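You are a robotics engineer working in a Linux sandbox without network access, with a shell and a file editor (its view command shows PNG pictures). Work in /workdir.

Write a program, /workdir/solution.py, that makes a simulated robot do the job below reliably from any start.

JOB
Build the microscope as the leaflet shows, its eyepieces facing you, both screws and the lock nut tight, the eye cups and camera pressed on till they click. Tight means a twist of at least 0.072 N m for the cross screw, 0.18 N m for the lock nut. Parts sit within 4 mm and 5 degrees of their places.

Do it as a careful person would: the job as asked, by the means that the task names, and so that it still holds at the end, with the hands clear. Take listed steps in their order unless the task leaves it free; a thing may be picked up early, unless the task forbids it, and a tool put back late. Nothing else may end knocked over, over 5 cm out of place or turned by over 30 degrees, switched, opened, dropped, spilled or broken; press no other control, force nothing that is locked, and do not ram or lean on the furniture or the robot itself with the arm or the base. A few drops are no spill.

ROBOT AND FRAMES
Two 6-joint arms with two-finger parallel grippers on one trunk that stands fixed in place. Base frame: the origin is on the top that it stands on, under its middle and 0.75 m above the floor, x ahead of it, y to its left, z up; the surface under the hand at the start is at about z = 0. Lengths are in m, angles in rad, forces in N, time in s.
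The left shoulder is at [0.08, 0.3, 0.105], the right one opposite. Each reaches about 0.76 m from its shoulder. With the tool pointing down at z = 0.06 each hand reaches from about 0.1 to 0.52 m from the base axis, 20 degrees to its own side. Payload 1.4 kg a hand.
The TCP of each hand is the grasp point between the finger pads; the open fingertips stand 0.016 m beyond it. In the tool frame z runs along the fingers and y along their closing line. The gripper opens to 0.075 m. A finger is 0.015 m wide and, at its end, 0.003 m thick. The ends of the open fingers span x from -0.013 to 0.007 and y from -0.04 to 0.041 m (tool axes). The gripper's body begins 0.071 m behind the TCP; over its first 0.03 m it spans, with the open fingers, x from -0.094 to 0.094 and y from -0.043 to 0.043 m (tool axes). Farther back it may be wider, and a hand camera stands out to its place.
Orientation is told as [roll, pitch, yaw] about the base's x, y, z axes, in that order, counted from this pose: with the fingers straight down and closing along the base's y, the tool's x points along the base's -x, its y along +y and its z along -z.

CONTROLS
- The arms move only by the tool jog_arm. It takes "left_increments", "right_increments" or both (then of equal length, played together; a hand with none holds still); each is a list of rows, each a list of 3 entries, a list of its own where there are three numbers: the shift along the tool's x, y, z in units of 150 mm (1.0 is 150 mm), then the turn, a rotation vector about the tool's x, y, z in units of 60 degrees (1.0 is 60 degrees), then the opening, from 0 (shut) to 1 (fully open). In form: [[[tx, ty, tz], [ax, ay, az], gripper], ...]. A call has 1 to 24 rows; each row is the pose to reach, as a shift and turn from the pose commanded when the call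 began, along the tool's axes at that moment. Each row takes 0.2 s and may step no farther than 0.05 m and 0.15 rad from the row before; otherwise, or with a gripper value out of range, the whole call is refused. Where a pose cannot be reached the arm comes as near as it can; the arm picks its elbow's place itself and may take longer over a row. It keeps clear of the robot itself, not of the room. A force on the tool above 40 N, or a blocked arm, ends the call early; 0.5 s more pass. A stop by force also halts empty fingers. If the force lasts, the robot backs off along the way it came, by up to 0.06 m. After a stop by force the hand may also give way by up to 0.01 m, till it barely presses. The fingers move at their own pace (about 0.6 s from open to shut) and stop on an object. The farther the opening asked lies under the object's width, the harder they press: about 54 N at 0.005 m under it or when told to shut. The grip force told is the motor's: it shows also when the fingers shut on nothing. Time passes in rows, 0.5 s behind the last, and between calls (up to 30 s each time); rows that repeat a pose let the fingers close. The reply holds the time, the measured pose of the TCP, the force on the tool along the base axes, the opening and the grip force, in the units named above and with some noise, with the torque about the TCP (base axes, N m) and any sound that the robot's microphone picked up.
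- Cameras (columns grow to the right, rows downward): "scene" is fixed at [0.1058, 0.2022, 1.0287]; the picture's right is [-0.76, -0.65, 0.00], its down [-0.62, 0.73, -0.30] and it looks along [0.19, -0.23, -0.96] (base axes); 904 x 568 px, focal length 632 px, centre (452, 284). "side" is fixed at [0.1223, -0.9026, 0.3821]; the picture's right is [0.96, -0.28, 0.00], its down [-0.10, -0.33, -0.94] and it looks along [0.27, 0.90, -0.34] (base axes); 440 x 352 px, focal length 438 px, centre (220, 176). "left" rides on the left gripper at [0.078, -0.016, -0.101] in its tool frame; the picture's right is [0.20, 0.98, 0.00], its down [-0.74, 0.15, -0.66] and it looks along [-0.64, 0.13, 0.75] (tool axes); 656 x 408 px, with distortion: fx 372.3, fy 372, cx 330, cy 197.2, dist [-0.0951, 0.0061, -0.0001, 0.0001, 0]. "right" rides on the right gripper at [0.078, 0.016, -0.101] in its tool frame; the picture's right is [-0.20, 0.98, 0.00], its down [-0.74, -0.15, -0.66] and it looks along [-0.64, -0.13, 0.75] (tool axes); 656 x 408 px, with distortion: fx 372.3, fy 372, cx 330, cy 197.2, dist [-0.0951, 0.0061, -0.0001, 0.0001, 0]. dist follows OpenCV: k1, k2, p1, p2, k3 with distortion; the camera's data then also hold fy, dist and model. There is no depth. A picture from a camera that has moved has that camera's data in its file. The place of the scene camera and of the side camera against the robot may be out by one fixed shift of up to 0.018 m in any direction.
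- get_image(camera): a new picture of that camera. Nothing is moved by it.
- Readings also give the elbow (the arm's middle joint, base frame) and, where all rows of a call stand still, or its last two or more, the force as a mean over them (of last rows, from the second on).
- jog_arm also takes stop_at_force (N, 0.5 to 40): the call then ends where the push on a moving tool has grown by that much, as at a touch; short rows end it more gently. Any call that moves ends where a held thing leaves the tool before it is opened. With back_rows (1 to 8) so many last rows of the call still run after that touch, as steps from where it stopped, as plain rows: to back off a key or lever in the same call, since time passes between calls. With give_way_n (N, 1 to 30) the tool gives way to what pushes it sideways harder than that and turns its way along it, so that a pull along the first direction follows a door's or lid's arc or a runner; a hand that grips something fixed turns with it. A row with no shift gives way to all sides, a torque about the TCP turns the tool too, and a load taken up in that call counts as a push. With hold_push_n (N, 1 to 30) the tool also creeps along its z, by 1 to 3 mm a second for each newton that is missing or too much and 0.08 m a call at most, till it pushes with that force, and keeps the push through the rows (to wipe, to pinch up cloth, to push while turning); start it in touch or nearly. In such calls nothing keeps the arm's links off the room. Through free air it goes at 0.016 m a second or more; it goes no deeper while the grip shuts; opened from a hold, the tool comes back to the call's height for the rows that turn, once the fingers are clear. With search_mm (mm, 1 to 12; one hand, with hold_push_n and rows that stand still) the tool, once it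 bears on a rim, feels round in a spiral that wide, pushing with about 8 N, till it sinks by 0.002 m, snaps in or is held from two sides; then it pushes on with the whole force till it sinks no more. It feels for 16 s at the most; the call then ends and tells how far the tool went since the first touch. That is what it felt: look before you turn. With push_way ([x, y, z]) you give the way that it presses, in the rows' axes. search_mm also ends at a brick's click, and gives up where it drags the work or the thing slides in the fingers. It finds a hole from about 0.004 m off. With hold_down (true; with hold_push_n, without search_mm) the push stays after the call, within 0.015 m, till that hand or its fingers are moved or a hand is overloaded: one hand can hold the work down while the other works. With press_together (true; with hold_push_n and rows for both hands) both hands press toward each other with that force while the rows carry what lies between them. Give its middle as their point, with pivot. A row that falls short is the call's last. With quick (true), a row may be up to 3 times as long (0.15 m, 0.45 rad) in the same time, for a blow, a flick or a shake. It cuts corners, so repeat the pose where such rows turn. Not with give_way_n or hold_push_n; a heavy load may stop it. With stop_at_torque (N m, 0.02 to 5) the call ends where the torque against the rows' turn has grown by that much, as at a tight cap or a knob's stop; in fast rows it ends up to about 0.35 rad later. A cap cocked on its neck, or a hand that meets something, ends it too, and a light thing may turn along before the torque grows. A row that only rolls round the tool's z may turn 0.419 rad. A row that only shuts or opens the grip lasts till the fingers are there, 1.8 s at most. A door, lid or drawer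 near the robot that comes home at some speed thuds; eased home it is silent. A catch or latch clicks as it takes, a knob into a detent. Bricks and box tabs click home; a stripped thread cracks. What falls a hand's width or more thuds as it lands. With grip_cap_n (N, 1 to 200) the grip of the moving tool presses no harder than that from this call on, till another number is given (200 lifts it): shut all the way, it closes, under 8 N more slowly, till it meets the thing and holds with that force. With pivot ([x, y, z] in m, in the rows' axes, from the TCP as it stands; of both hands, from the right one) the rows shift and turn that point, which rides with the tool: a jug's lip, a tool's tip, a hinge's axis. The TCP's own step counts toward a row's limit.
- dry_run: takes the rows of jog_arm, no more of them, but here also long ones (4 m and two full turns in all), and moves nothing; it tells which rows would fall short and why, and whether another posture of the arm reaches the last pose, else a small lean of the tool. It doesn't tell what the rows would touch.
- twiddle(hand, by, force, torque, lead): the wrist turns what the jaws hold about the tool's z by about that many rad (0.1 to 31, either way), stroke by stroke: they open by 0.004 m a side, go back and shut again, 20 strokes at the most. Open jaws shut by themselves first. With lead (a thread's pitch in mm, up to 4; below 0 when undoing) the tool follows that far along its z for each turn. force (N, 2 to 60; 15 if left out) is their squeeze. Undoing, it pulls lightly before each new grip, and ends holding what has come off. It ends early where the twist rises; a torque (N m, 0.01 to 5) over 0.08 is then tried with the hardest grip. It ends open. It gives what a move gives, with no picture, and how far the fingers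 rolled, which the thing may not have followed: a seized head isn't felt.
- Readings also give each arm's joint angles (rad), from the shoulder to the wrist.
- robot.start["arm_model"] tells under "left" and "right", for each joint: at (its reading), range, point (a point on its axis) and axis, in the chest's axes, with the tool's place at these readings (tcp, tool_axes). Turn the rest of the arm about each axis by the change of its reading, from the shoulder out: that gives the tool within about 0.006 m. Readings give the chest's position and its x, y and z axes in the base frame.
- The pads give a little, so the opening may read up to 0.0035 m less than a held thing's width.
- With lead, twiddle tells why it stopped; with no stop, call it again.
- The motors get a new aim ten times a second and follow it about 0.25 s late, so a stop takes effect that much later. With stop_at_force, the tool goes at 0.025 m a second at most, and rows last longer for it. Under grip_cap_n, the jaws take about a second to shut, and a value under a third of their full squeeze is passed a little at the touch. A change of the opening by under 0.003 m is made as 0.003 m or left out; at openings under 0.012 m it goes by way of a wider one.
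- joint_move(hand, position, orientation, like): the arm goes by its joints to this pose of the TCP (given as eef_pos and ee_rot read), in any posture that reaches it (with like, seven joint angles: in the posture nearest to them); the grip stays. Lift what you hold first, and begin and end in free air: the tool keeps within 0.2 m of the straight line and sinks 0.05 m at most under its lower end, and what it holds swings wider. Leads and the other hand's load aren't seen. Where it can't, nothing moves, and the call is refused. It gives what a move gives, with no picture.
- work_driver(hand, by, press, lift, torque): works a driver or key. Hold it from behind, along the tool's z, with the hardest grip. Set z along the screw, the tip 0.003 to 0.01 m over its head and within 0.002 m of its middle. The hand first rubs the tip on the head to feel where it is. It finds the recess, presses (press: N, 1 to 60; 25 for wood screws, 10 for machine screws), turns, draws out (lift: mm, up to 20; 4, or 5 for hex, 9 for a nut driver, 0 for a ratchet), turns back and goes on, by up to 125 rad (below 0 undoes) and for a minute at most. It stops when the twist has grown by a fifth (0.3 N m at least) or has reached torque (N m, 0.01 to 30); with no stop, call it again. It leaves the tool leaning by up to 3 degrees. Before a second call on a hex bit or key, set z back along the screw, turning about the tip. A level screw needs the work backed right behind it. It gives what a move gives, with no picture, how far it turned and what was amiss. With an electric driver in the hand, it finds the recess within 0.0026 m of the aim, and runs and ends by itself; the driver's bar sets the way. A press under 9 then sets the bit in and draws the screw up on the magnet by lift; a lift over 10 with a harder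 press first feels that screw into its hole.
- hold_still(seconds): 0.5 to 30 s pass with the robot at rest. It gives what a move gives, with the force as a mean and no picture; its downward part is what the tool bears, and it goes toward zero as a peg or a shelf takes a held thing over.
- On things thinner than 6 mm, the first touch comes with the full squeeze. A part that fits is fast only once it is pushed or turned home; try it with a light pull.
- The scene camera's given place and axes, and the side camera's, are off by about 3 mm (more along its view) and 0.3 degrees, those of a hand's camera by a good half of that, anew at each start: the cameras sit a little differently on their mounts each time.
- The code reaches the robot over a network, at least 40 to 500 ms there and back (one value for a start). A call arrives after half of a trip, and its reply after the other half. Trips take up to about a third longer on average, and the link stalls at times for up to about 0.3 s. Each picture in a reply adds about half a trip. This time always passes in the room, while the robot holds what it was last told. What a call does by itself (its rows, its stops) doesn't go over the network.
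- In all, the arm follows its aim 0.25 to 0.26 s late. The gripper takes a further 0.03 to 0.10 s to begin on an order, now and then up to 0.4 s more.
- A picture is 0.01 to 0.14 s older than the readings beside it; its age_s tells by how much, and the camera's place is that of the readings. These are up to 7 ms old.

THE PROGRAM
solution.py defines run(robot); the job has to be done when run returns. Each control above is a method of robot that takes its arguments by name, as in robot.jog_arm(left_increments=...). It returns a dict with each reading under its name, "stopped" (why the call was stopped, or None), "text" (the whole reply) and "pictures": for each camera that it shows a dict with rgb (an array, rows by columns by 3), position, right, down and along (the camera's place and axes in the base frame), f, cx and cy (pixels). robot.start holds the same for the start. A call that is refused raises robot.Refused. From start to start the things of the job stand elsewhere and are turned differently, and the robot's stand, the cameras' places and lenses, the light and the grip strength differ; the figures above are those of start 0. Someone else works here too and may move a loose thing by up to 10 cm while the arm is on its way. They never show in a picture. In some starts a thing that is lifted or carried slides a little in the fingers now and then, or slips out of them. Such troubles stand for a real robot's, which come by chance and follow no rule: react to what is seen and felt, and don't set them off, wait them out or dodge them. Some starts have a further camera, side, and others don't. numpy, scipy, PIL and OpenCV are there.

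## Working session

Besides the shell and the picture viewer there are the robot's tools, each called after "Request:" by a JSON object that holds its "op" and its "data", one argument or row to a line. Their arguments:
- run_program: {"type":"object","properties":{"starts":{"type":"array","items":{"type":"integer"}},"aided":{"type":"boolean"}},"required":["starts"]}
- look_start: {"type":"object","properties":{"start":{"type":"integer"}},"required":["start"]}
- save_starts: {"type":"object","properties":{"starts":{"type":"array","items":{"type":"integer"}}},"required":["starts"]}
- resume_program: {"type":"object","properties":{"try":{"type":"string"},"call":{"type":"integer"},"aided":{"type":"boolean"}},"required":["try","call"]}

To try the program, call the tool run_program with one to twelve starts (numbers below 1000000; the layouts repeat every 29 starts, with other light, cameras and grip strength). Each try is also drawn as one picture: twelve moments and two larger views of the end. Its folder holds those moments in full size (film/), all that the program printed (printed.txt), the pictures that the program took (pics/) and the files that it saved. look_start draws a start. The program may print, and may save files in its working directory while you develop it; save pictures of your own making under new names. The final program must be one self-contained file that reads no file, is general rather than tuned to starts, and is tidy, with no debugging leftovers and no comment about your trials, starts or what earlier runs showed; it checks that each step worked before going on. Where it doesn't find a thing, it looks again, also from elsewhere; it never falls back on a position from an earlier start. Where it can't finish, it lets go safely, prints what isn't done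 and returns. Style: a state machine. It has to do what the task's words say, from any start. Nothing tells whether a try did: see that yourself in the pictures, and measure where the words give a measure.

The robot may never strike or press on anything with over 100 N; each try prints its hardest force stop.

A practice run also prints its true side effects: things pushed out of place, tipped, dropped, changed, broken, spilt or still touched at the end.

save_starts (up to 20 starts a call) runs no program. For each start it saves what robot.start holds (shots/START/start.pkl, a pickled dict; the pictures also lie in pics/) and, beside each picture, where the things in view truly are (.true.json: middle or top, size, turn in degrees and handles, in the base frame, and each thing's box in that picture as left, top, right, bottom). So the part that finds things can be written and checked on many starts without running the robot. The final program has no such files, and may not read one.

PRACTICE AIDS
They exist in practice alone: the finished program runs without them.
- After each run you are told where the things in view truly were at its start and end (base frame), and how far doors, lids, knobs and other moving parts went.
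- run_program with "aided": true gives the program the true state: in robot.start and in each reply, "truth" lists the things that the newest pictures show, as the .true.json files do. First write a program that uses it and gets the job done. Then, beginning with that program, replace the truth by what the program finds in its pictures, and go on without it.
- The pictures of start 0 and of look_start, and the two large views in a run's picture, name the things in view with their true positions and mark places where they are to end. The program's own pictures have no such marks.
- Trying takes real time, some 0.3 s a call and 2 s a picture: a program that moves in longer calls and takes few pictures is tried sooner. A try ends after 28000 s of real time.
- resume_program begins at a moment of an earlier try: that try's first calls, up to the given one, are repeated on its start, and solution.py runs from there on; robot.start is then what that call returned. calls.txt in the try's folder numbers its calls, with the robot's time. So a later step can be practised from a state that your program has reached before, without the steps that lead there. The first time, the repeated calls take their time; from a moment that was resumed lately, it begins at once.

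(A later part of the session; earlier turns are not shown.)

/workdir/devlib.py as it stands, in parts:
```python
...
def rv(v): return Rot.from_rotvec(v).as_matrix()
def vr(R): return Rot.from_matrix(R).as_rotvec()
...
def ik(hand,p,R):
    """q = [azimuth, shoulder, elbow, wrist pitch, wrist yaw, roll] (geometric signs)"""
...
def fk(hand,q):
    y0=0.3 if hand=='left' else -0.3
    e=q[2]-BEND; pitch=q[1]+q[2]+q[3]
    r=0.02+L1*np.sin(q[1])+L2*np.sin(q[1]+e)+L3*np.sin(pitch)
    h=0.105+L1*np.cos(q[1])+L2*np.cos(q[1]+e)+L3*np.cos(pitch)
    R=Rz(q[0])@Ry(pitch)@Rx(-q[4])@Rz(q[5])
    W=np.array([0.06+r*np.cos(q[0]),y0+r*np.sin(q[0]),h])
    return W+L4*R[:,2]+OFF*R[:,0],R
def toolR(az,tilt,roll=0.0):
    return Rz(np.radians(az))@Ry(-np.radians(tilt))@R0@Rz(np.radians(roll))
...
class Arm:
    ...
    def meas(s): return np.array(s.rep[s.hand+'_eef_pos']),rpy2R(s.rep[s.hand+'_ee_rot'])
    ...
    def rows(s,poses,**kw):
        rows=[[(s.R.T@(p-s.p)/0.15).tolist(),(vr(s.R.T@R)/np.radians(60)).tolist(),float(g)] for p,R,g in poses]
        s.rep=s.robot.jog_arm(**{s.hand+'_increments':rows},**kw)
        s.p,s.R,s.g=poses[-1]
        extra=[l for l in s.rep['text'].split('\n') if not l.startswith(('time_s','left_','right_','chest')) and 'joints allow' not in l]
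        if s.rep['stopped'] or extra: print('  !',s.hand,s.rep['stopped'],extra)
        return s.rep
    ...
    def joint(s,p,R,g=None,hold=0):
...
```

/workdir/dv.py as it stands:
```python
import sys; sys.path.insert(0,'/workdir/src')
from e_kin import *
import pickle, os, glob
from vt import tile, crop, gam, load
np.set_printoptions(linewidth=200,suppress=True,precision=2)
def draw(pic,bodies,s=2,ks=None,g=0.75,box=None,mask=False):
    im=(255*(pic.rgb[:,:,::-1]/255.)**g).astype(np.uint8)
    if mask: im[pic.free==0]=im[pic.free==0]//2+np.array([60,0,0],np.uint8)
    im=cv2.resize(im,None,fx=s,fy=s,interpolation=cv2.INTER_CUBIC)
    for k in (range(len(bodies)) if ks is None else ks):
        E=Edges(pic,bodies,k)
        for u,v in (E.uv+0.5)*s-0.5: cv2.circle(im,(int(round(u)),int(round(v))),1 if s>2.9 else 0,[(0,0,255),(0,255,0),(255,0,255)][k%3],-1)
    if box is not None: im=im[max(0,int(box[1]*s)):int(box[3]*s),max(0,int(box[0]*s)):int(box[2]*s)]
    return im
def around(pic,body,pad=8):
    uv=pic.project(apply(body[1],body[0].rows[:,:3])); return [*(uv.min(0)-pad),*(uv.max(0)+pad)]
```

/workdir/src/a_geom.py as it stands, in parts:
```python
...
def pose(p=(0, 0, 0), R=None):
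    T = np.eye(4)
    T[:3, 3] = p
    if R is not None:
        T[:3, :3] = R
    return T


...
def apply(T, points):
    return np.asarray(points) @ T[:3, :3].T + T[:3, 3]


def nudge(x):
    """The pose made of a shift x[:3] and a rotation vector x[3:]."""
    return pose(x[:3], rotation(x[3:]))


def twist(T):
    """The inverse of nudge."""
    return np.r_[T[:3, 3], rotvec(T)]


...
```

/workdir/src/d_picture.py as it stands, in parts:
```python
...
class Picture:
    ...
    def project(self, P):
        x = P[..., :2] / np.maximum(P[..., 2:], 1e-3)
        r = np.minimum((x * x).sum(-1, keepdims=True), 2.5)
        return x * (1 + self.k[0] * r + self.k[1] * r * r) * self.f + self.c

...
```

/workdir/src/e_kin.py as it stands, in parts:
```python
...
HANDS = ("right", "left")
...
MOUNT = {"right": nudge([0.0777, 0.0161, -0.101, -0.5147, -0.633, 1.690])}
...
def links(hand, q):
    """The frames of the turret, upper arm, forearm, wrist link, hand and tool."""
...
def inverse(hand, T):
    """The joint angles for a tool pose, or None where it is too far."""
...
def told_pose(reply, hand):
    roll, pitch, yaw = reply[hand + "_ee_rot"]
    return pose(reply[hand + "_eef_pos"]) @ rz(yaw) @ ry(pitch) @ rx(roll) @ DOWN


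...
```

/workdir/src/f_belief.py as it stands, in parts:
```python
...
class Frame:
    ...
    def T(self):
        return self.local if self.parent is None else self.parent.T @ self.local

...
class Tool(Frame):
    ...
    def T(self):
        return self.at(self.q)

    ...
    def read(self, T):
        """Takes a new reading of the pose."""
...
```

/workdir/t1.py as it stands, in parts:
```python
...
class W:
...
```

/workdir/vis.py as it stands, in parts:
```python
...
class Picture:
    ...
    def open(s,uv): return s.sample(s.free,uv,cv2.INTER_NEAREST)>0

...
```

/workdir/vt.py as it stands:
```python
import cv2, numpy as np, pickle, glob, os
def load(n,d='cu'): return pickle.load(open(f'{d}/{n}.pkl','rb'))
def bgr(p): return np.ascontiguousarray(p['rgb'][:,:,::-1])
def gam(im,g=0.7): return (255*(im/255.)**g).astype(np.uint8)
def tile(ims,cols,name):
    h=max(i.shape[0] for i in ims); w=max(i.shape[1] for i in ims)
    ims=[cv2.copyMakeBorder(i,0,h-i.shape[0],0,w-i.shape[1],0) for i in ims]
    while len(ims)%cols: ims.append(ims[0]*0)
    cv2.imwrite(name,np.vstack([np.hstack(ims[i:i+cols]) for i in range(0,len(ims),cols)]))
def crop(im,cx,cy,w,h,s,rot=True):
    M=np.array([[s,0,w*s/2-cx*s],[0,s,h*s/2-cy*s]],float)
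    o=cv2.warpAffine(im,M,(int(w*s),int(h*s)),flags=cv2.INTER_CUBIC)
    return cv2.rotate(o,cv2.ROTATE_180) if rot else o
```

```bash
cd /workdir; cat > t4.py <<'EOF'
from dv import *
np.set_printoptions(precision=1)
L=pickle.load(open(f'runs/009_start{sys.argv[1]}/log.pkl','rb'))
for i,e in enumerate(L):
    if not e['tag'].startswith(tuple(sys.argv[2:])): continue
    C=pose(*e['cmd']); T=told_pose(e['rep'],'right'); qc,q=inverse('right',C),inverse('right',T)
    s=f"{e['tag']:8s} cmd {C[:3,3]*1e3} err {(T[:3,3]-C[:3,3])*1e3} dq {(qc-q)*1e3} F {np.array(e['rep']['right_wrist_force'])}"
    if e['pic'] is not None: s+=f" pic {((Picture(e['pic']).told@inv(MOUNT['right']))[:3,3]-T[:3,3])*1e3}"
    print(s)
EOF
python3 t4.py 5 arrive still step0 step2 dither press0 pre stop after up | cut -c1-170
```

```text
arrive   cmd [ 399. -387.  135.] err [-0.1  2.7  1.6] dq [-8.5  2.6  3.4 -6.1  2.8 -2.1] F [0.1 0.1 0.5] pic [ 0.4  0.4 -0.4]
still    cmd [ 399. -387.  135.] err [-0.1  2.7  1.6] dq [-8.5  2.6  3.4 -6.1  2.8 -2.1] F [ 0.4 -0.4 -0.1]
still    cmd [ 399. -387.  135.] err [-0.1  2.7  1.6] dq [-8.5  2.6  3.4 -6.1  2.8 -2.1] F [-0.9 -0.6 -0.2]
still    cmd [ 399. -387.  135.] err [-0.1  2.7  1.6] dq [-8.5  2.6  3.4 -6.1  2.8 -2.1] F [-0.4 -0.3 -0.2] pic [ 0.4  0.3 -0.4]
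step0    cmd [ 400. -387.  135.] err [-0.3  2.5  1.8] dq [-7.   3.1  3.6 -6.8  2.  -5.4] F [-3.1  1.  -1.6]
step0    cmd [ 401. -387.  135.] err [-0.8  2.   1.3] dq [-5.1  4.6 -0.1 -4.5  1.3 -3.7] F [-4.   1.5 -2.6]
step0    cmd [ 402. -387.  135.] err [0.1 1.4 1.4] dq [-4.   0.7  4.8 -5.5  1.  -2.7] F [-2.7  1.2 -1.1]
step0    cmd [ 403. -387.  135.] err [-0.6  0.9  0. ] dq [-2.1  1.2 -1.  -2.2  0.6 -1.8] F [-2.2  0.9 -0.9]
step0    cmd [ 404. -387.  135.] err [-1.1  1.1  0. ] dq [-2.3  3.2 -3.4 -1.9  0.7 -2. ] F [-2.9  1.  -2.6]
step0    cmd [ 405. -387.  135.] err [-0.6  0.7  0.5] dq [-1.6  2.8 -1.2 -1.6  0.5 -1.3] F [-3.5  1.5 -2. ]
step0    cmd [ 406. -387.  135.] err [-0.7  0.7  0.6] dq [-1.4  3.1 -1.3 -1.9  0.1 -0.2] F [-2.8  1.1 -2.1]
step0    cmd [ 407. -387.  135.] err [0.4 0.2 0.8] dq [-0.8  0.4  2.4 -0.9 -0.1  0.4] F [-2.5  0.4 -1.3]
step0    cmd [ 406. -387.  135.] err [1.2 0.3 1.1] dq [-1.7 -2.6  7.1 -2.6  0.5 -1.4] F [ 2.7 -0.2  0.9]
step0    cmd [ 405. -387.  135.] err [1.  0.4 0.9] dq [-1.8 -1.7  5.3 -1.6  0.6 -1.5] F [ 3.2 -0.3  1.4]
step0    cmd [ 404. -387.  135.] err [0.7 0.1 0.5] dq [-0.9 -2.7  5.1 -2.5  0.9 -2.5] F [ 3.1 -0.8  1.9]
step0    cmd [ 403. -387.  135.] err [-0.1  0.  -0.8] dq [-0.1 -2.4  0.1 -0.8  1.3 -3.6] F [ 4.  -0.2  2.4]
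step0    cmd [ 402. -387.  135.] err [-0.7  0.1 -1.6] dq [ 0.1 -1.8 -3.5  0.2  1.2 -3.5] F [ 3.5 -0.5  1.4]
step0    cmd [ 401. -387.  135.] err [ 0.1  0.4 -1.1] dq [-1.4 -3.6  0.5 -0.9  1.7 -4.9] F [ 3.3 -0.5  1.8]
step0    cmd [ 400. -387.  135.] err [-0.2  0.1 -0.6] dq [-0.3 -1.  -0.9 -0.2  1.4 -3.9] F [3.1 0.2 1.2]
step0    cmd [ 399. -387.  135.] err [-0.3  0.7 -0.5] dq [-1.9 -1.9  0.9 -3.   1.2 -3.5] F [ 2.8 -0.7  1. ]
step2    cmd [ 399. -387.  136.] err [ 0.   0.3 -0.5] dq [-2.   0.3 -2.3  1.9  4.  -5.5] F [-0.7  0.8 -0.5]
step2    cmd [ 399. -387.  137.] err [ 0.4  0.  -0.4] dq [-1.5  0.4 -2.3  3.9  3.8 -4.9] F [-2.8  0.9 -1.7]
step2    cmd [ 399. -387.  138.] err [ 0.4  0.  -1.4] dq [-1.5  0.6 -6.5  7.9  3.8 -4.9] F [-1.6  0.4 -1.5]
step2    cmd [ 399. -387.  139.] err [ 0.4  0.1 -1.3] dq [-1.8  0.7 -6.2  7.5  3.9 -5.2] F [-2.5  0.3 -1.1]
step2    cmd [ 399. -387.  140.] err [ 0.5 -0.8 -0.9] dq [ 0.3  0.3 -4.4  7.   4.2 -3.3] F [-3.2  1.4 -0.9]
step2    cmd [ 399. -387.  141.] err [ 1.   0.  -0.5] dq [-2.3 -0.9 -1.5  5.3  4.4 -3.9] F [-4.5  0.7 -3. ]
step2    cmd [ 399. -387.  142.] err [ 0.7  0.1 -0.8] dq [-2.4 -0.5 -2.9  5.3  4.4 -3.9] F [-3.   1.2 -2.1]
step2    cmd [ 399. -387.  143.] err [ 0.9 -0.4 -1.5] dq [-1.1 -1.5 -4.5  8.   4.  -2.7] F [-2.1  1.3 -1.6]
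step2    cmd [ 399. -387.  142.] err [ 0.9 -0.4 -0.4] dq [-1.1 -1.8  0.2  3.6  4.  -2.7] F [-2.3  0.3 -1.2]
step2    cmd [ 399. -387.  141.] err [ 0.2 -0.4 -0.2] dq [-1.1 -1.2  0.5  0.5  5.  -2.7] F [ 1.6 -0.1  0.1]
step2    cmd [ 399. -387.  140.] err [-1.1 -0.1 -0.4] dq [-0.6  1.2 -2.5 -1.8  4.5 -4.1] F [ 3.  -0.3  1.9]
step2    cmd [ 399. -387.  139.] err [-0.7 -0.3 -1.9] dq [ 0.3 -0.2 -6.8  4.   2.5 -1.4] F [-5.3  1.2 -2.8]
step2    cmd [ 399. -387.  138.] err [-0.8  0.  -1. ] dq [-0.5  0.3 -3.8  0.5  2.8 -2.1] F [ 6.3 -1.5  2.4]
step2    cmd [ 399. -387.  137.] err [ 0.  -0.6 -0.3] dq [ 0.1 -2.5  2.  -1.6  4.3 -3.5] F [-3.   1.3 -2. ]
step2    cmd [ 399. -387.  136.] err [-0.7 -0.7 -0.5] dq [ 0.9 -0.9 -0.5 -1.7  4.  -2.7] F [2.4 0.3 1. ]
step2    cmd [ 399. -387.  135.] err [-0.8 -0.7  0.5] dq [ 1.  -0.6  3.2 -5.6  4.  -2.7] F [ 2.7 -0.1  0.4]
dither0  cmd [ 399. -387.  135.] err [-1.   0.6  0.4] dq [-3.1 -0.5  3.  -7.6  5.6 -4.6] F [-1.6  0.5 -2. ]
dither0  cmd [ 399. -387.  135.] err [-0.2 -0.3  0.7] dq [-1.4  5.  -3.7  3.7  4.7  0.8] F [ 3.3 -0.4  1.4]
dither0  cmd [ 399. -387.  135.] err [ 0.4 -2.9  2.1] dq [ 7.2 -2.8 11.3 -6.5 -1.2  8.8] F [1.6 0.1 2. ]
dither0  cmd [ 399. -387.  135.] err [-0.6 -1.6  0.8] dq [  3.8  -6.   11.3 -12.3   2.7  -1.8] F [ 3.6 -0.4  1.4]
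dither0  cmd [ 399. -387.  135.] err [0.7 0.4 1.9] dq [-3.2 -0.7  8.1 -5.4  4.  -2.8] F [-0.7  0.  -1.5]
dither1  cmd [ 399. -387.  135.] err [ 0.   0.7 -0.6] dq [-3.5  0.7 -3.2  2.4  3.8 -2.1] F [ 2.3 -0.3  1.1]
dither1  cmd [ 399. -387.  135.] err [ 1.  -1.2 -0.1] dq [ 2.2 -1.2  0.3  4.8  0.2  2.3] F [ 0.6 -0.9  1. ]
dither1  cmd [ 399. -387.  135.] err [0.1 0.1 0.1] dq [-1.8 -0.4  0.8 -0.5  3.2 -0.6] F [ 3.3 -0.4  1.6]
dither1  cmd [ 399. -387.  135.] err [-0.6  0.   0.1] dq [-0.4  2.2 -2.1 -0.2  1.4  1.7] F [ 1.9 -0.6  1. ]
dither1  cmd [ 399. -387.  135.] err [-1.6 -0.2  0.3] dq [ 0.3  7.5 -7.7  2.1  2.5  1.5] F [ 2.8 -0.7  0.2]
dither2  cmd [ 399. -387.  135.] err [-1.3  0.1 -0.2] dq [ 0.6  4.9 -6.4  1.4  0.4 -1.1] F [3.2 0.  0.7]
dither2  cmd [ 399. -387.  135.] err [-1.6 -0.9  1. ] dq [ 3.9  4.9 -1.6 -3.3 -1.7  4.8] F [-3.1  1.4 -2.5]
dither2  cmd [ 399. -387.  135.] err [-2.2 -0.4 -0.7] dq [  1.9   7.8 -11.7   3.8   0.9   2.9] F [3.4 0.  1.4]
dither2  cmd [ 399. -387.  135.] err [-0.3 -0.1 -0.7] dq [-0.5 -0.8 -1.5  0.3  2.1 -0.2] F [-3.8  1.9 -3.1]
dither2  cmd [ 399. -387.  135.] err [-1.  -0.4 -0.1] dq [ 0.1  5.2 -6.6  3.4  2.9  3.1] F [ 2.8 -0.9  1.6]
dither3  cmd [ 399. -387.  135.] err [-0.9 -0.8  0.6] dq [ 1.5  0.6  2.1 -4.7  2.8  0.6] F [ 1.  -0.6  2.2]
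dither3  cmd [ 399. -387.  135.] err [-1.1 -0.9 -0.1] dq [ 3.4  1.3 -1.6 -1.8 -1.2  3.4] F [ 3.2 -1.   1. ]
dither3  cmd [ 399. -387.  135.] err [-0.7  0.9  0.9] dq [-3.2  3.3 -0.1 -3.2  3.7 -4.7] F [ 4.3 -2.   2.1]
dither3  cmd [ 399. -387.  135.] err [ 0.6 -0.1 -0.1] dq [-1.2 -4.3  4.8 -2.6  3.  -2.8] F [ 0.5 -0.5  1.2]
dither3  cmd [ 399. -387.  135.] err [-0.6 -0.9  0.2] dq [ 1.   1.3 -0.7 -0.7  4.3 -0.8] F [ 1.9 -0.9  0.8]
press0   cmd [ 324.9 -375.3   48. ] err [0.3 1.  1.6] dq [-3.6  3.6  2.5 -4.1 -0.  -0.4] F [-0.9 -0.1  2.5] pic [ 0.1  0.3 -0.6]
press0   cmd [ 324.9 -375.3   45. ] err [0.2 0.6 0.5] dq [-2.3  0.5  1.4 -2.  -0.   0.9] F [ 1.7 -0.5  0.3] pic [ 0.5  0.6 -0.7]
press0   cmd [ 324.9 -375.3   42. ] err [-0.2  0.2  0.9] dq [-0.5  2.   1.2 -3.3 -0.   0.7] F [0.3 0.9 0.9] pic [ 0.4  0.5 -0.6]
press0   cmd [ 324.9 -375.3   39. ] err [-0.  -0.2  0.6] dq [ 0.7  0.6  1.8 -2.4 -0.   0.9] F [-0.9 -0.2  0.9] pic [ 0.2  0.4 -0.7]
press0   cmd [ 324.9 -375.3   36. ] err [-0.1 -0.   0.1] dq [ 0.   0.5 -0.2 -0.3 -0.   1.3] F [-0.7  0.9  1.1] pic [ 0.1  0.3 -0.4]
press0   cmd [ 324.9 -375.3   33. ] err [-0.4 -0.3  1.3] dq [ 1.4  4.7 -0.1 -2.6 -0.   1.6] F [-0.9  0.7  1.7] pic [ 0.3  0.2 -0.7]
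press0   cmd [ 324.9 -375.3   30. ] err [-0.1 -0.3  3.1] dq [  0.9   4.3   7.7 -12.   -0.    2.2] F [0.3 0.3 7.4] pic [ 0.5  0.5 -0.6]
press0   cmd [ 324.9 -375.3   27. ] err [-0.  -0.   5.6] dq [ -0.    9.6  12.  -19.6  -0.    1.2] F [ 4.3 -0.9 14. ] pic [ 0.4  0.6 -0.5]
press0   cmd [ 324.9 -375.3   24. ] err [-0.7 -0.1  7.8] dq [  0.9  17.   12.4 -25.4  -0.1   2.1] F [ 3.2 -0.5 20.4] pic [ 0.7  0.5 -0.8]
press0   cmd [ 324.9 -375.3   21. ] err [-2.1  0.8  9.2] dq [ -0.7  19.4  14.2 -35.6   0.    0.5] F [ 2.6 -0.3 26.2] pic [ 0.2  0.2 -0.4]
press0   cmd [ 324.9 -375.3   18. ] err [-2.7  1.1 10.8] dq [ -1.4  24.4  14.8 -41.2   0.    1.8] F [ 3.7 -1.5 29.1] pic [ 0.5  0.5 -0.5]
press0   cmd [ 324.9 -375.3   15. ] err [-3.1  1.3 12. ] dq [ -1.7  23.5  20.2 -50.6   0.2   1.5] F [ 3.9 -1.  33.3] pic [ 0.1  0.2 -0.3]
press0   cmd [ 324.9 -375.3   12. ] err [-1.7 -0.  19.9] dq [ -0.6  40.1  35.1 -70.1   3.9   0.6] F [ 0.1 -0.4 16.8] pic [ 0.3  0.1 -0.3]
press40  cmd [ 324.9 -375.3   48. ] err [-2.9  1.6 14.5] dq [ -4.5  32.7  45.8 -85.6   3.6  -1.6] F [-2.1  0.6 -1.3] pic [ 0.4  0.5 -0.6]
press40  cmd [ 324.9 -375.3   45. ] err [-3.4  1.4 14.5] dq [ -4.4  34.5  46.  -89.5   5.9  -3. ] F [ 0.1 -0.2  1.5] pic [ 0.3  0.5 -0.2]
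press40  cmd [ 324.9 -375.3   42. ] err [-2.8  0.5 15.2] dq [ -1.6  33.   50.  -92.    5.4  -2.4] F [0.4 0.4 0.7] pic [ 0.3  0.4 -0.5]
press40  cmd [ 324.9 -375.3   39. ] err [-3.9  0.9 14.3] dq [ -0.5  37.7  44.4 -92.2   2.4   0. ] F [ 0.4 -1.1  0.2] pic [ 0.3  0.8 -0.4]
press40  cmd [ 324.9 -375.3   36. ] err [-4.9  0.8 14.4] dq [  1.6  42.2  43.5 -97.8   1.7  -1.4] F [1.  1.1 2.8] pic [ 0.4  0.6 -0.4]
press40  cmd [ 324.9 -375.3   33. ] err [-6.9  1.9 14. ] dq [   2.2   44.5   46.3 -114.    -2.4   -0.7] F [-2.3  1.7  8. ] pic [ 0.3  0.5 -0.7]
press40  cmd [ 324.9 -375.3   30. ] err [-8.1  2.5 15.2] dq [   1.7   50.5   50.7 -129.4   -3.    -1. ] F [-3.2  1.5 11.9] pic [ 0.3  0.8 -0.4]
press40  cmd [ 324.9 -375.3   27. ] err [-11.8   4.9  13. ] dq [   1.5   52.5   49.7 -149.6  -10.5    0.8] F [-1.7 -0.6 17.4] pic [ 0.2  0.4 -0.5]
press40  cmd [ 324.9 -375.3   24. ] err [-12.7   5.5  13.5] dq [   1.5   58.6   49.6 -157.7  -12.5    0.8] F [-6.4 -0.9 24.3] pic [ 0.2  0.5 -0.5]
press40  cmd [ 324.9 -375.3   21. ] err [-14.2   6.3  13.9] dq [  -0.4   65.3   50.2 -170.   -11.2   -0.6] F [-9.5 -1.4 34.3] pic [ 0.3  0.5 -0.4]
press40  cmd [ 324.9 -375.3   18. ] err [-12.7   6.4  20.6] dq [   0.6   81.5   65.9 -193.   -16.     0. ] F [-5.8  1.  16.5] pic [ 0.4  0.6 -0.5]
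pre      cmd [ 324.9 -375.3   48. ] err [-12.5   4.9  15.4] dq [   3.8   36.6   71.3 -166.4  -13.6    2.9] F [ 1.7 -1.   1.8]
stop3    cmd [ 324.9 -375.3   13. ] err [-13.1   4.2  27.8] dq [   8.3   92.9   94.3 -240.   -16.5    6.4] F [ 0.2  1.  -0.6]
after    cmd [ 324.9 -375.3   13. ] err [-13.1   4.2  27.8] dq [   8.3   92.9   94.3 -240.   -16.5    6.4] F [0.8 0.4 0.5]
after    cmd [ 324.9 -375.3   13. ] err [-13.1   4.2  27.8] dq [   8.3   92.9   94.3 -240.   -16.5    6.4] F [-0.8  0.6 -0.8]
up       cmd [ 324.9 -375.3   53. ] err [-12.6   4.6  27.1] dq [   5.4   44.6  113.8 -217.   -14.6    4.2] F [-0.5  0.9 -3.1]
```

```bash
cd /workdir; python3 - <<'EOF'
from dv import *
import pickle
for h in HANDS:
    X=[]
    for s in range(0,40,5):
        st=pickle.load(open(f'shots/{s}/start.pkl','rb'))
        X.append(twist(inv(MOUNT[h])@inv(told_pose(st,h))@Picture(st['pictures'][h]).told)*[1e3,1e3,1e3,57,57,57])
    print(h); print(np.array(X))
for st in (5,21):
  X=[];Y=[]
  for k in range(60):
    d=load(f'cal_{k}',f'runs/008_start{st}/d'); T=told_pose(d['rep'],'right'); P=Picture(d).told@inv(MOUNT['right'])
    X.append(twist(inv(T)@P)*[1e3,1e3,1e3,57,57,57]); Y.append((P[:3,3]-T[:3,3])*1e3)
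  print(np.mean(X,0),np.std(X,0),np.mean(Y,0),np.std(Y,0))
print({k:v for k,v in d.items() if k not in('rgb','rep','cmd')})
EOF
cat > solution.py <<'EOF'
import sys; sys.path.insert(0,'/workdir')
from devlib import *
def run(robot):
    a=Arm(robot,'right'); log=[]
    def rec(tag,pic=False):
        r={k:v for k,v in a.rep.items() if k not in('pictures','truth')}
        log.append(dict(tag=tag,cmd=(a.p.copy(),a.R.copy()),rep=r,pic=None,goal=(p,R)))
    a.joint(a.p+[0,0,0.04],a.R)
    R=toolR(0,35); p=np.array([.38,-.3,.22])
    rng=np.random.default_rng(0); q=ik('right',p,R)
    for n in (0,4,12):
        for k in range(4):
            a.joint(*fk('right',q+rng.normal(0,.06,6))); a.joint(p,R,hold=n); rec(f'hold{n}')
            if k==0:
                for j in range(3): a.rows([(p,R,1)]*3); rec('again')
    for gain in (1,0.5):
        for k in range(3):
            a.joint(*fk('right',q+rng.normal(0,.06,6))); a.joint(p,R); rec(f'arrive')
            for j in range(5):
                pm,Rm=a.meas(); a.rows([(a.p+gain*(p-pm),rv(gain*vr(R@Rm.T))@a.R,1)]); rec(f'corr{gain}')
    for n in (2,8,20):
        for k in range(3):
            a.joint(*fk('right',q+rng.normal(0,.06,6))); a.joint(p+[0,0,.01],R); a.rows([(p+[0,0,.01*(1-(i+1)/n)],R,1) for i in range(n)]); rec(f'down{n}')
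    pickle.dump(log,open('log.pkl','wb'))
EOF
```

```text
right
[[-0.17  0.02  0.97  0.07  0.19  0.06]
 [ 0.65 -0.3   0.6  -0.05 -0.09 -0.06]
 [-0.32 -0.99  0.3   0.14 -0.02  0.04]
 [-0.25  0.04  1.12  0.07  0.03 -0.02]
 [-0.63 -0.6   0.81  0.02  0.06 -0.14]
 [ 0.37 -0.53  0.39  0.07  0.04 -0.  ]
 [-0.21 -0.21  0.98 -0.06  0.02  0.03]
 [ 0.78 -0.57  0.82 -0.02  0.03 -0.02]]
left
[[-0.28  0.98  0.25 -0.02  0.    0.1 ]
 [ 0.27  0.58  0.41 -0.03 -0.15  0.02]
 [ 0.26 -0.62 -0.82  0.15 -0.03  0.05]
 [-0.35 -0.08  0.09  0.   -0.02 -0.09]
 [-0.86 -0.02 -0.58  0.08  0.11 -0.14]
 [ 0.72  0.38 -0.11  0.04 -0.13  0.04]
 [-0.93  0.82  0.27  0.02 -0.05  0.06]
 [ 0.56  0.75  0.49  0.05 -0.   -0.04]]
[-0.03  0.3   0.59  0.01 -0.04 -0.02] [0.35 0.25 0.25 0.07 0.07 0.05] [ 0.34  0.36 -0.57] [0.2  0.19 0.2 ]
[ 0.24  0.49  0.79 -0.05  0.05 -0.05] [0.57 0.38 0.26 0.06 0.05 0.03] [ 0.08  0.75 -0.88] [0.2  0.19 0.19]
{'position': array([ 0.26, -0.22,  0.26]), 'right': array([ 0.93, -0.13,  0.33]), 'down': array([-0.32, -0.69,  0.64]), 'along': array([ 0.15, -0.71, -0.69]), 'f': 372.3, 'cx': 330.0, 'cy': 197.2, 'fy': 372.0, 'dist': array([-0.1 ,  0.01, -0.  ,  0.  ,  0.  ]), 'model': 'radial', 'age_s': 0.078, 'hand': 'right'}
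```

Request:
{"op": "run_program", "data": {
  "starts": [21],
  "aided": true
}}

```text
start 21: the program ran to its end; ended at 126 s after 103 calls; force stops 0; side effects: none; picture: runs/010_start21/film.png
truly, at the start (base frame, m): microscope base middle [0.362, -0.39, 0.015], turned -90.0 degrees; stage disc middle [0.213, -0.428, 0.004], turned 92.0 degrees; stage clip middle [0.144, -0.378, 0.009], turned -113.0 degrees; stage clip middle [0.17, -0.154, 0.009], turned 177.0 degrees; upright column middle [0.486, -0.199, 0.089], turned -95.0 degrees; long spacer middle [0.241, -0.179, 0.035], turned 60.0 degrees; ring lamp middle [0.342, -0.207, 0.01], turned -170.0 degrees; short spacer middle [0.483, 0.01, 0.01], turned -48.0 degrees; focus arm middle [0.364, -0.031, 0.025], turned 86.0 degrees; zoom barrel middle [0.486, -0.59, 0.051], turned 98.0 degrees; binocular head middle [0.372, -0.645, 0.031], turned 65.0 degrees; eyepiece middle [0.119, -0.53, 0.022], turned 81.0 degrees; eyepiece middle [0.347, -0.54, 0.022], turned -27.0 degrees; camera tube middle [0.29, -0.515, 0.021], turned -34.0 degrees; cross screw middle [0.157, -0.274, 0.004], turned 154.0 degrees; cross screw middle [0.087, -0.425, 0.004], turned 118.0 degrees
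truly, at the end (base frame, m): microscope base middle [0.362, -0.39, 0.015], turned -90.0 degrees; stage disc middle [0.213, -0.428, 0.004], turned 92.0 degrees; stage clip middle [0.144, -0.378, 0.009], turned -113.0 degrees; stage clip middle [0.17, -0.154, 0.009], turned 177.0 degrees; upright column middle [0.486, -0.199, 0.089], turned -95.0 degrees; long spacer middle [0.241, -0.179, 0.035], turned 60.0 degrees; ring lamp middle [0.342, -0.207, 0.01], turned -170.0 degrees; short spacer middle [0.483, 0.01, 0.01], turned -48.0 degrees; focus arm middle [0.364, -0.031, 0.025], turned 86.0 degrees; zoom barrel middle [0.486, -0.59, 0.051], turned 98.0 degrees; binocular head middle [0.372, -0.645, 0.031], turned 65.0 degrees; eyepiece middle [0.119, -0.53, 0.022], turned 81.0 degrees; eyepiece middle [0.347, -0.54, 0.022], turned -27.0 degrees; camera tube middle [0.29, -0.515, 0.021], turned -34.0 degrees; cross screw middle [0.157, -0.274, 0.004], turned 154.0 degrees; cross screw middle [0.087, -0.425, 0.004], turned 118.0 degrees
```

```bash
cd /workdir; python3 - <<'EOF'
from dv import *
np.set_printoptions(precision=1)
L=pickle.load(open(f'runs/010_start21/log.pkl','rb'))
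for i,e in enumerate(L):
    C=pose(*e['cmd']); G=pose(*e['goal']); T=told_pose(e['rep'],'right'); qc,q=inverse('right',C),inverse('right',T)
    print(f"{e['tag']:8s} t={e['rep']['time_s']:.1f} err {(T[:3,3]-G[:3,3])*1e3} dq {(qc-q)*1e3}")
EOF
```

```text
hold0    t=4.0 err [-1.5 -0.4  0.5] dq [ 1.1  5.  -2.1 -2.8  0.5 -0.7]
again    t=5.2 err [-1.4 -0.5  0.7] dq [ 1.2  4.4 -0.8 -3.5  1.  -1.4]
again    t=6.5 err [-1.3 -0.5  0.8] dq [ 1.2  3.9  0.  -3.8  1.  -1.4]
again    t=7.7 err [-1.3 -0.5  0.8] dq [ 1.2  3.9  0.  -3.8  1.  -1.4]
hold0    t=9.3 err [-0.8  0.1  1. ] dq [-4.  -0.   5.  -6.8  8.5 -5. ]
hold0    t=11.3 err [ 0.  -1.3  3. ] dq [ 0.4 -1.5 12.8 -9.1  5.9  4.4]
hold0    t=12.9 err [-0.7 -0.7  1.3] dq [ -1.   -5.4  12.8 -14.3   6.7  -2.4]
hold4    t=15.4 err [1.2 0.2 3. ] dq [-2.  -5.9 16.5 -8.4  3.2 -1.7]
again    t=16.6 err [1.2 0.2 3. ] dq [ -1.4  -7.8  18.9 -11.    1.8  -1.1]
again    t=18.0 err [1.2 0.3 2.5] dq [-1.1 -7.2 16.3 -9.   0.7 -0.9]
again    t=19.2 err [1.1 0.1 1.9] dq [-1.  -6.1 12.9 -6.7  1.6 -0.8]
hold4    t=21.7 err [ 1.4 -0.2  1.4] dq [ -0.4 -10.4  16.1  -9.6   3.1  -4.4]
hold4    t=24.7 err [-0.8 -0.9  0. ] dq [ 1.3  1.2 -0.2 -2.9  3.6 -2.2]
hold4    t=27.5 err [ 0.5 -0.5 -0.9] dq [ 2.3 -6.2  3.9 -3.5 -0.3 -3.9]
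hold12   t=31.9 err [ 1.4  1.6 -1. ] dq [-6.  -5.7  1.4  2.5  4.3 -9. ]
again    t=33.1 err [ 1.4  1.6 -1. ] dq [-6.  -5.7  1.4  2.5  4.3 -9. ]
again    t=34.4 err [ 1.3  1.6 -1. ] dq [-6.  -5.3  1.1  2.4  4.3 -9. ]
again    t=35.6 err [ 1.3  1.6 -0.9] dq [-6.  -5.5  1.6  2.   4.3 -9. ]
hold12   t=40.0 err [-1.2 -0.3  0.1] dq [-1.  -0.3  2.7 -7.3  3.4  0.9]
hold12   t=44.0 err [0.5 0.5 0.4] dq [ 1.3  2.5 -2.6  5.2 -5.7  1. ]
hold12   t=48.4 err [ 0.   0.9 -0.8] dq [-3.5 -3.6  1.7 -3.   3.4 -7.8]
arrive   t=50.0 err [-1.   1.3  0.4] dq [-6.   7.9 -7.   4.2  5.8 -8.1]
corr1    t=50.9 err [ 0.4 -0.3 -0.8] dq [ -4.3   7.6 -10.2   7.9   3.6  -5.1]
corr1    t=51.7 err [ 0.9 -1.2  0.8] dq [-1.   3.5 -3.5  5.4  3.7 -2.4]
corr1    t=52.5 err [ 0.3  0.4 -0.3] dq [-3.1 -0.9  0.5  1.9  5.2 -1.7]
corr1    t=53.4 err [-0.6  0.3 -0.3] dq [-4.9 -1.9  1.7 -2.1  6.5 -0.7]
corr1    t=54.2 err [-0.4 -0.2  0.2] dq [-4.9 -2.4  3.8 -5.5  7.4  0.9]
arrive   t=55.8 err [ 1.1  1.3 -2.8] dq [-7.  -4.4 -6.4  6.9  6.1 -1.7]
corr1    t=56.6 err [-1.1  0.2  0.8] dq [-7.   1.7 -9.5  7.   5.3 -3.3]
corr1    t=57.4 err [-0.6 -0.1  0.6] dq [ -5.8   6.1 -11.9   8.2   3.8  -3.9]
corr1    t=58.2 err [ 0.5 -0.5  0.8] dq [-3.5 -0.3 -1.7  0.5  2.7 -5.3]
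corr1    t=59.0 err [ 0.4 -0.6  0.5] dq [-0.8 -5.9  6.7 -6.1  1.5 -6.4]
corr1    t=59.8 err [-0.9 -0.4 -1.4] dq [ 1.2  1.9 -6.9  2.8 -1.6 -0.6]
arrive   t=62.1 err [-0.8 -1.1  0.1] dq [ 1.  -0.8  2.7 -5.8  4.4  0.8]
corr1    t=63.0 err [ 0.1  1.  -0.5] dq [-0.6  1.4 -2.1 -1.1  1.1  2.8]
corr1    t=63.8 err [ 0.1  0.6 -0.5] dq [-1.3  2.7 -5.7  2.4 -0.3 -1. ]
corr1    t=64.6 err [-0.1 -0.4 -0.5] dq [ 1.7  4.7 -9.9  5.8 -3.1 -2.7]
corr1    t=65.4 err [0.1 0.  0.7] dq [ 0.1  6.4 -9.8  7.1 -1.2  1.7]
corr1    t=66.2 err [ 0.3  0.2 -0.3] dq [-2.4  2.1 -5.8  3.5  3.4 -2. ]
arrive   t=67.9 err [ 0.6  0.1 -2.5] dq [  0.2   2.7 -13.5  13.   -0.4  -2.3]
corr0.5  t=68.7 err [-0.2  0.5 -0.6] dq [ -1.    4.8 -13.   11.4  -0.4  -3.7]
corr0.5  t=69.5 err [ 0.1 -0.2  0.3] dq [ -0.6   5.3 -11.8  11.8   2.1  -5.8]
corr0.5  t=70.3 err [ 0.1 -0.3  0.3] dq [ -0.3   6.4 -12.7  13.2   3.   -7.2]
corr0.5  t=71.1 err [0.3 0.2 0.7] dq [ 1.  -0.2 -2.7  4.3 -3.1 -1.2]
corr0.5  t=71.9 err [0.3 0.2 0.7] dq [ 1.7 -3.   1.9  0.6 -5.7  1. ]
arrive   t=74.2 err [2.3 0.4 0.7] dq [-0.7 -6.3  6.8  2.6 -0.4 -2.2]
corr0.5  t=75.0 err [ 1.   0.  -0.7] dq [ 0.5 -5.9  2.7  4.9 -1.5 -2.1]
corr0.5  t=75.8 err [-0.2  0.2 -0.2] dq [-0.7 -3.4  1.2  4.  -0.4 -2.2]
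corr0.5  t=76.6 err [-0.2  0.2 -0.2] dq [-1.1 -2.9  0.3  4.4 -0.2 -2.5]
corr0.5  t=77.4 err [-0.2  0.2 -0.2] dq [-1.5 -2.3 -0.6  4.8 -0.  -2.9]
corr0.5  t=78.2 err [-1.1 -0.3 -0.3] dq [ 0.1  1.6 -4.7  5.  -0.9 -1.6]
arrive   t=79.8 err [-0.4 -1.4  0.8] dq [ 3.4  2.5  0.4 -0.7  1.8  0.3]
corr0.5  t=80.7 err [-0.4 -1.   0.4] dq [ 3.6  4.2 -1.5  0.5  3.5 -0.8]
corr0.5  t=81.5 err [-0.5 -0.3 -0.6] dq [ 2.1  3.5 -3.  -0.2  5.7 -2.4]
corr0.5  t=82.3 err [ 0.6 -0.2 -0.8] dq [ 3.   0.2 -1.9  1.1  2.7  3.3]
corr0.5  t=83.3 err [0.8 0.5 0.2] dq [ 4.4 -1.4  1.4  0.4 -3.8  4. ]
corr0.5  t=84.3 err [-0.2  0.8  0.3] dq [ 3.1  0.6  0.5 -0.7 -4.7  4.6]
down2    t=87.6 err [-0.6  0.1 -0.8] dq [ 1.2  3.3 -6.1  3.  -1.7 -4.7]
down2    t=90.6 err [ 0.  -0.1 -1.2] dq [ 0.8 -5.   2.  -3.9 -0.2 -2.7]
down2    t=93.2 err [-0.3 -1.8 -0.5] dq [ 5.8 -2.9  2.3 -4.3 -1.2  3.1]
down8    t=97.5 err [-0.4  0.3  0.1] dq [-3.5 -0.4  1.5 -3.   6.2 -4.5]
down8    t=101.7 err [ 0.1 -0.2  0.4] dq [ 1.1 -2.6  4.6 -3.9 -0.4 -2.3]
down8    t=106.0 err [ 0.1  0.6 -1.6] dq [-2.3 -5.8  1.5 -3.5  1.3 -1.9]
down20   t=112.7 err [-0.5 -0.2 -1. ] dq [ 0.5  1.2 -4.4  1.3  1.  -2.9]
down20   t=119.0 err [-0.5  0.1  0.1] dq [-1.5 -0.9  2.4 -4.3  0.7  6.1]
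down20   t=125.7 err [-0.5  0.4 -0.9] dq [-1.9 -0.7 -1.5 -1.6  0.8  1.7]
```

```bash
cd /workdir; python3 - <<'EOF'
import json
d=json.load(open('dims.json')); print(d)
EOF
cat >> src/e_kin.py <<'EOF'


def grid(xs, ys, zs):
    return np.stack(np.meshgrid(xs, ys, zs), -1).reshape(-1, 3)


def finger_points():
    """Points over the finger on the side of +y, its inner face at y = 0."""
    points = []
    for z in (16, 12, 7, 1, -6, -14, -23, -32, -41, -50, -59):
        back, thick = np.interp(-z, (-16, 10, 35, 58), (-6, -19, -38, -94)), np.interp(-z, (-16, 10, 50), (3, 6.5, 24))
        xs = np.linspace(7, back, max(int((7 - back) / (5 if z > -10 else 9)), 2) + 1)
        points += [(x, 0, z) for x in xs] + [(x, thick, z) for x in xs]
    return np.array(points) * MM


def palm_balls(hand):
    """Rows of x, y, z and radius that cover the gripper's body and its camera, in the tool frame."""
    side = 1 if hand == "right" else -1
    rail = [(*p, 10) for p in grid(np.linspace(-84, -3, 7), np.linspace(-43, 43, 7), (-69, -80))]
    motor = [(-44, 0, z, 42) for z in (-110, -135, -165)]
    camera = [(x, 16 * side, z, r) for x, z, r in ((78, -101, 21), (86, -110, 19), (58, -112, 15), (38, -115, 15), (15, -115, 18))]
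    return np.array(rail + motor + camera) * MM


def arm_balls(frames):
    """Rows of x, y, z and radius that cover the upper arm, the forearm and the wrist."""
    _, upper, fore, wrist, palm, _ = frames
    places = np.array([T[:3, 3] for T in (upper, fore, wrist, palm)])
    places[2] += 0.012 * wrist[:3, 0] * 0
    return np.c_[ARM_SHARES @ places, ARM_RADII]


FINGER = finger_points()
PALM = {hand: palm_balls(hand) for hand in HANDS}
ARM_SHARES = np.array([np.roll((1 - s, s, 0, 0), k) for k, n in enumerate((5, 6, 2)) for s in np.arange(1, n + 1) / n])
ARM_RADII = np.array([0.055] * 5 + [0.055] * 6 + [0.045] * 2)
EOF
cat > t5.py <<'EOF'
from t1 import *
w=W()
w.tool['right'].offsets.x=np.array([-0.09,-0.22,0.58,0.38,-0.17,3.26])*DEG; w.tool['left'].offsets.x=np.array([0.54,0.68,0.44,3.31,-2.23,1.8])*DEG
w.tool['right'].root.local=nudge(np.array([63.04,-301.16,107.33,-0.19,-0.44,-0.05])/[1e3,1e3,1e3,57,57,57]); w.tool['left'].root.local=nudge(np.array([73.24,298.76,102.33,0.07,-0.99,0.55])/[1e3,1e3,1e3,57,57,57])
ims=[]
for k in range(6):
    d=load(f'grip_{k}'); pic=Picture(d); L,R=w.tool['left'],w.tool['right']
    L.read(pic.told@inv(MOUNT['left'])); R.read(told_pose(d['rep'],'right')); C=inv(L.camera.T); o=d['rep']['right_gripper_width']
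    B=np.vstack([np.c_[(FINGER+[0,o/2,0])*[1,s,1],np.zeros(len(FINGER))] for s in (1,-1)]+[PALM['right']]); B[:,:3]=apply(R.T,B[:,:3])
    B=np.vstack([B,arm_balls(links('right',R.q))])
    im=cv2.resize(gam(d['rgb'][:,:,::-1],.5),None,fx=2,fy=2,interpolation=cv2.INTER_CUBIC); P=apply(C,B[:,:3])
    for uv,z,r in zip(pic.project(P)*2,P[:,2],B[:,3]): cv2.circle(im,tuple(int(x) for x in uv),int(r*744/z) if r!=.01 else 1,(0,0,255) if r==0 else (0,255,0),1)
    ims.append(cv2.rotate(im[:700,300:1100],cv2.ROTATE_180))
tile([ims[i] for i in (0,1,2,4)],2,'v/a.png')
EOF
python3 t5.py
```

```text
{'base': {'h': 18, 'lo': 2.63, 'w': 160, 'l': 200, 'rh': 2.99, 'ro': 69.55, 'ri': 60.1, 'ry': -30.03, 'fw': 91.14, 'fl': 47.01, 'fiw': 84.35, 'fil': 40.06, 'fy': 60.08, 'hd': 4.43, 'hx': 31.95, 'pd': 5.07, 'px': 46.01, 'py': -6.01, 'pz': 28.73}, 'disc': {'d': 60, 'h': 7, 'b': 0.5}, 'clip': {'d': 11.92, 'h': 17.02, 'bore': 4.74, 'w': 8.18, 'l': 34.03, 'z': 8.19}, 'column': {'w': 84.42, 'l': 40.26, 'f': 6.33, 'bw': 23.96, 'bl': 19.93, 'h': 165.52, 'sd': 7.28, 'top': 177.01, 'hd': 5.23, 'hx': 32.08}, 'long': {'w': 34.97, 'l': 31.52, 'h': 70.38, 'iw': 23.71, 'il': 19.95, 'b': 0.6}, 'short': {'w': 36.5, 'l': 31.69, 'h': 19.34, 'iw': 24.7, 'il': 20.59, 'b': 0.6}, 'lamp': {'w': 36.44, 'l': 32.14, 'h': 19.54, 'iw': 24.11, 'il': 20.31, 'y': -90.16, 'ro': 90.06, 'ri': 55.81, 'rh': 15.77, 'yo': 78.1, 'yi': 67.69, 'nw': 21.79, 'nh': 13.19}, 'focus': {'w': 36.14, 'l': 32.3, 'h': 49.93, 'iw': 24.54, 'il': 20.32, 'y': -90.07, 'ro': 64.08, 'ri': 50.96, 'rh': 15.69, 'bw': 37.9, 'by0': -17.46, 'by1': -56.06, 'bh': 43.79, 'kd': 32.24, 'ky': -36.83, 'kz': 24.28, 'k0': 18.72, 'k1': 32.85, 'b': 3}, 'nut': {'d': 32.37, 'h': 15.87, 'b': 1}, 'barrel': {'d0': 49.08, 'z0': 43.59, 'd1': 58.47, 'z1': 56.04, 'd2': 58.61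, 'z2': 74.25, 'z3': 91.15, 'd4': 35.71, 'z4': 101.71, 'd5': 23.62, 'b': 2}, 'head': {'y0': -34.25, 'y1': 18.44, 'w': 56.66, 'h': 37.72, 'bd': 20.08, 'top': 47.52, 'my': -57.86, 'mz': 52.02, 'a': 45.31, 'tl': 28.07, 'td': 28.25, 'ti': 24, 'tx': 30.99, 'bw': 92.04, 'bl': 27.27, 'bt': 19.78, 'b': 2}, 'eyepiece': {'d0': 22.79, 'z0': 20.1, 'd1': 27.52, 'y0': 25.22, 'y1': 27.9, 'h': 44.64, 'ld': 17.83, 'b': 1.2}, 'cup': {'d': 34.18, 'h': 15.97, 'i': 19.41, 'b': 1, 'i1': 27.65, 'z1': 11.84, 'z0': 11.93}, 'tube': {'d': 30.09, 'h': 33.66, 'd1': 21.53, 'top': 41.0, 'b': 1}, 'camera': {'w': 40.95, 'l': 40.57, 'z': 7.85, 'h': 44.91, 'd': 32.47, 'sw': 15.66, 'sl': 5.53, 'sy': -0.24, 'b': 2}, 'screw': {'d': 5.14, 'l': 14.41, 'hd': 7.84, 'top': 17.74, 'b': 0.8}, 'block': {'w': 64.0, 'l': 24.14, 'h': 11.14, 'x': 17.99, 'hd': 4.84}, 'driver': {'d': 27, 'l': 105, 'sd': 6, 'sl': 85, 'g': 22}}
```

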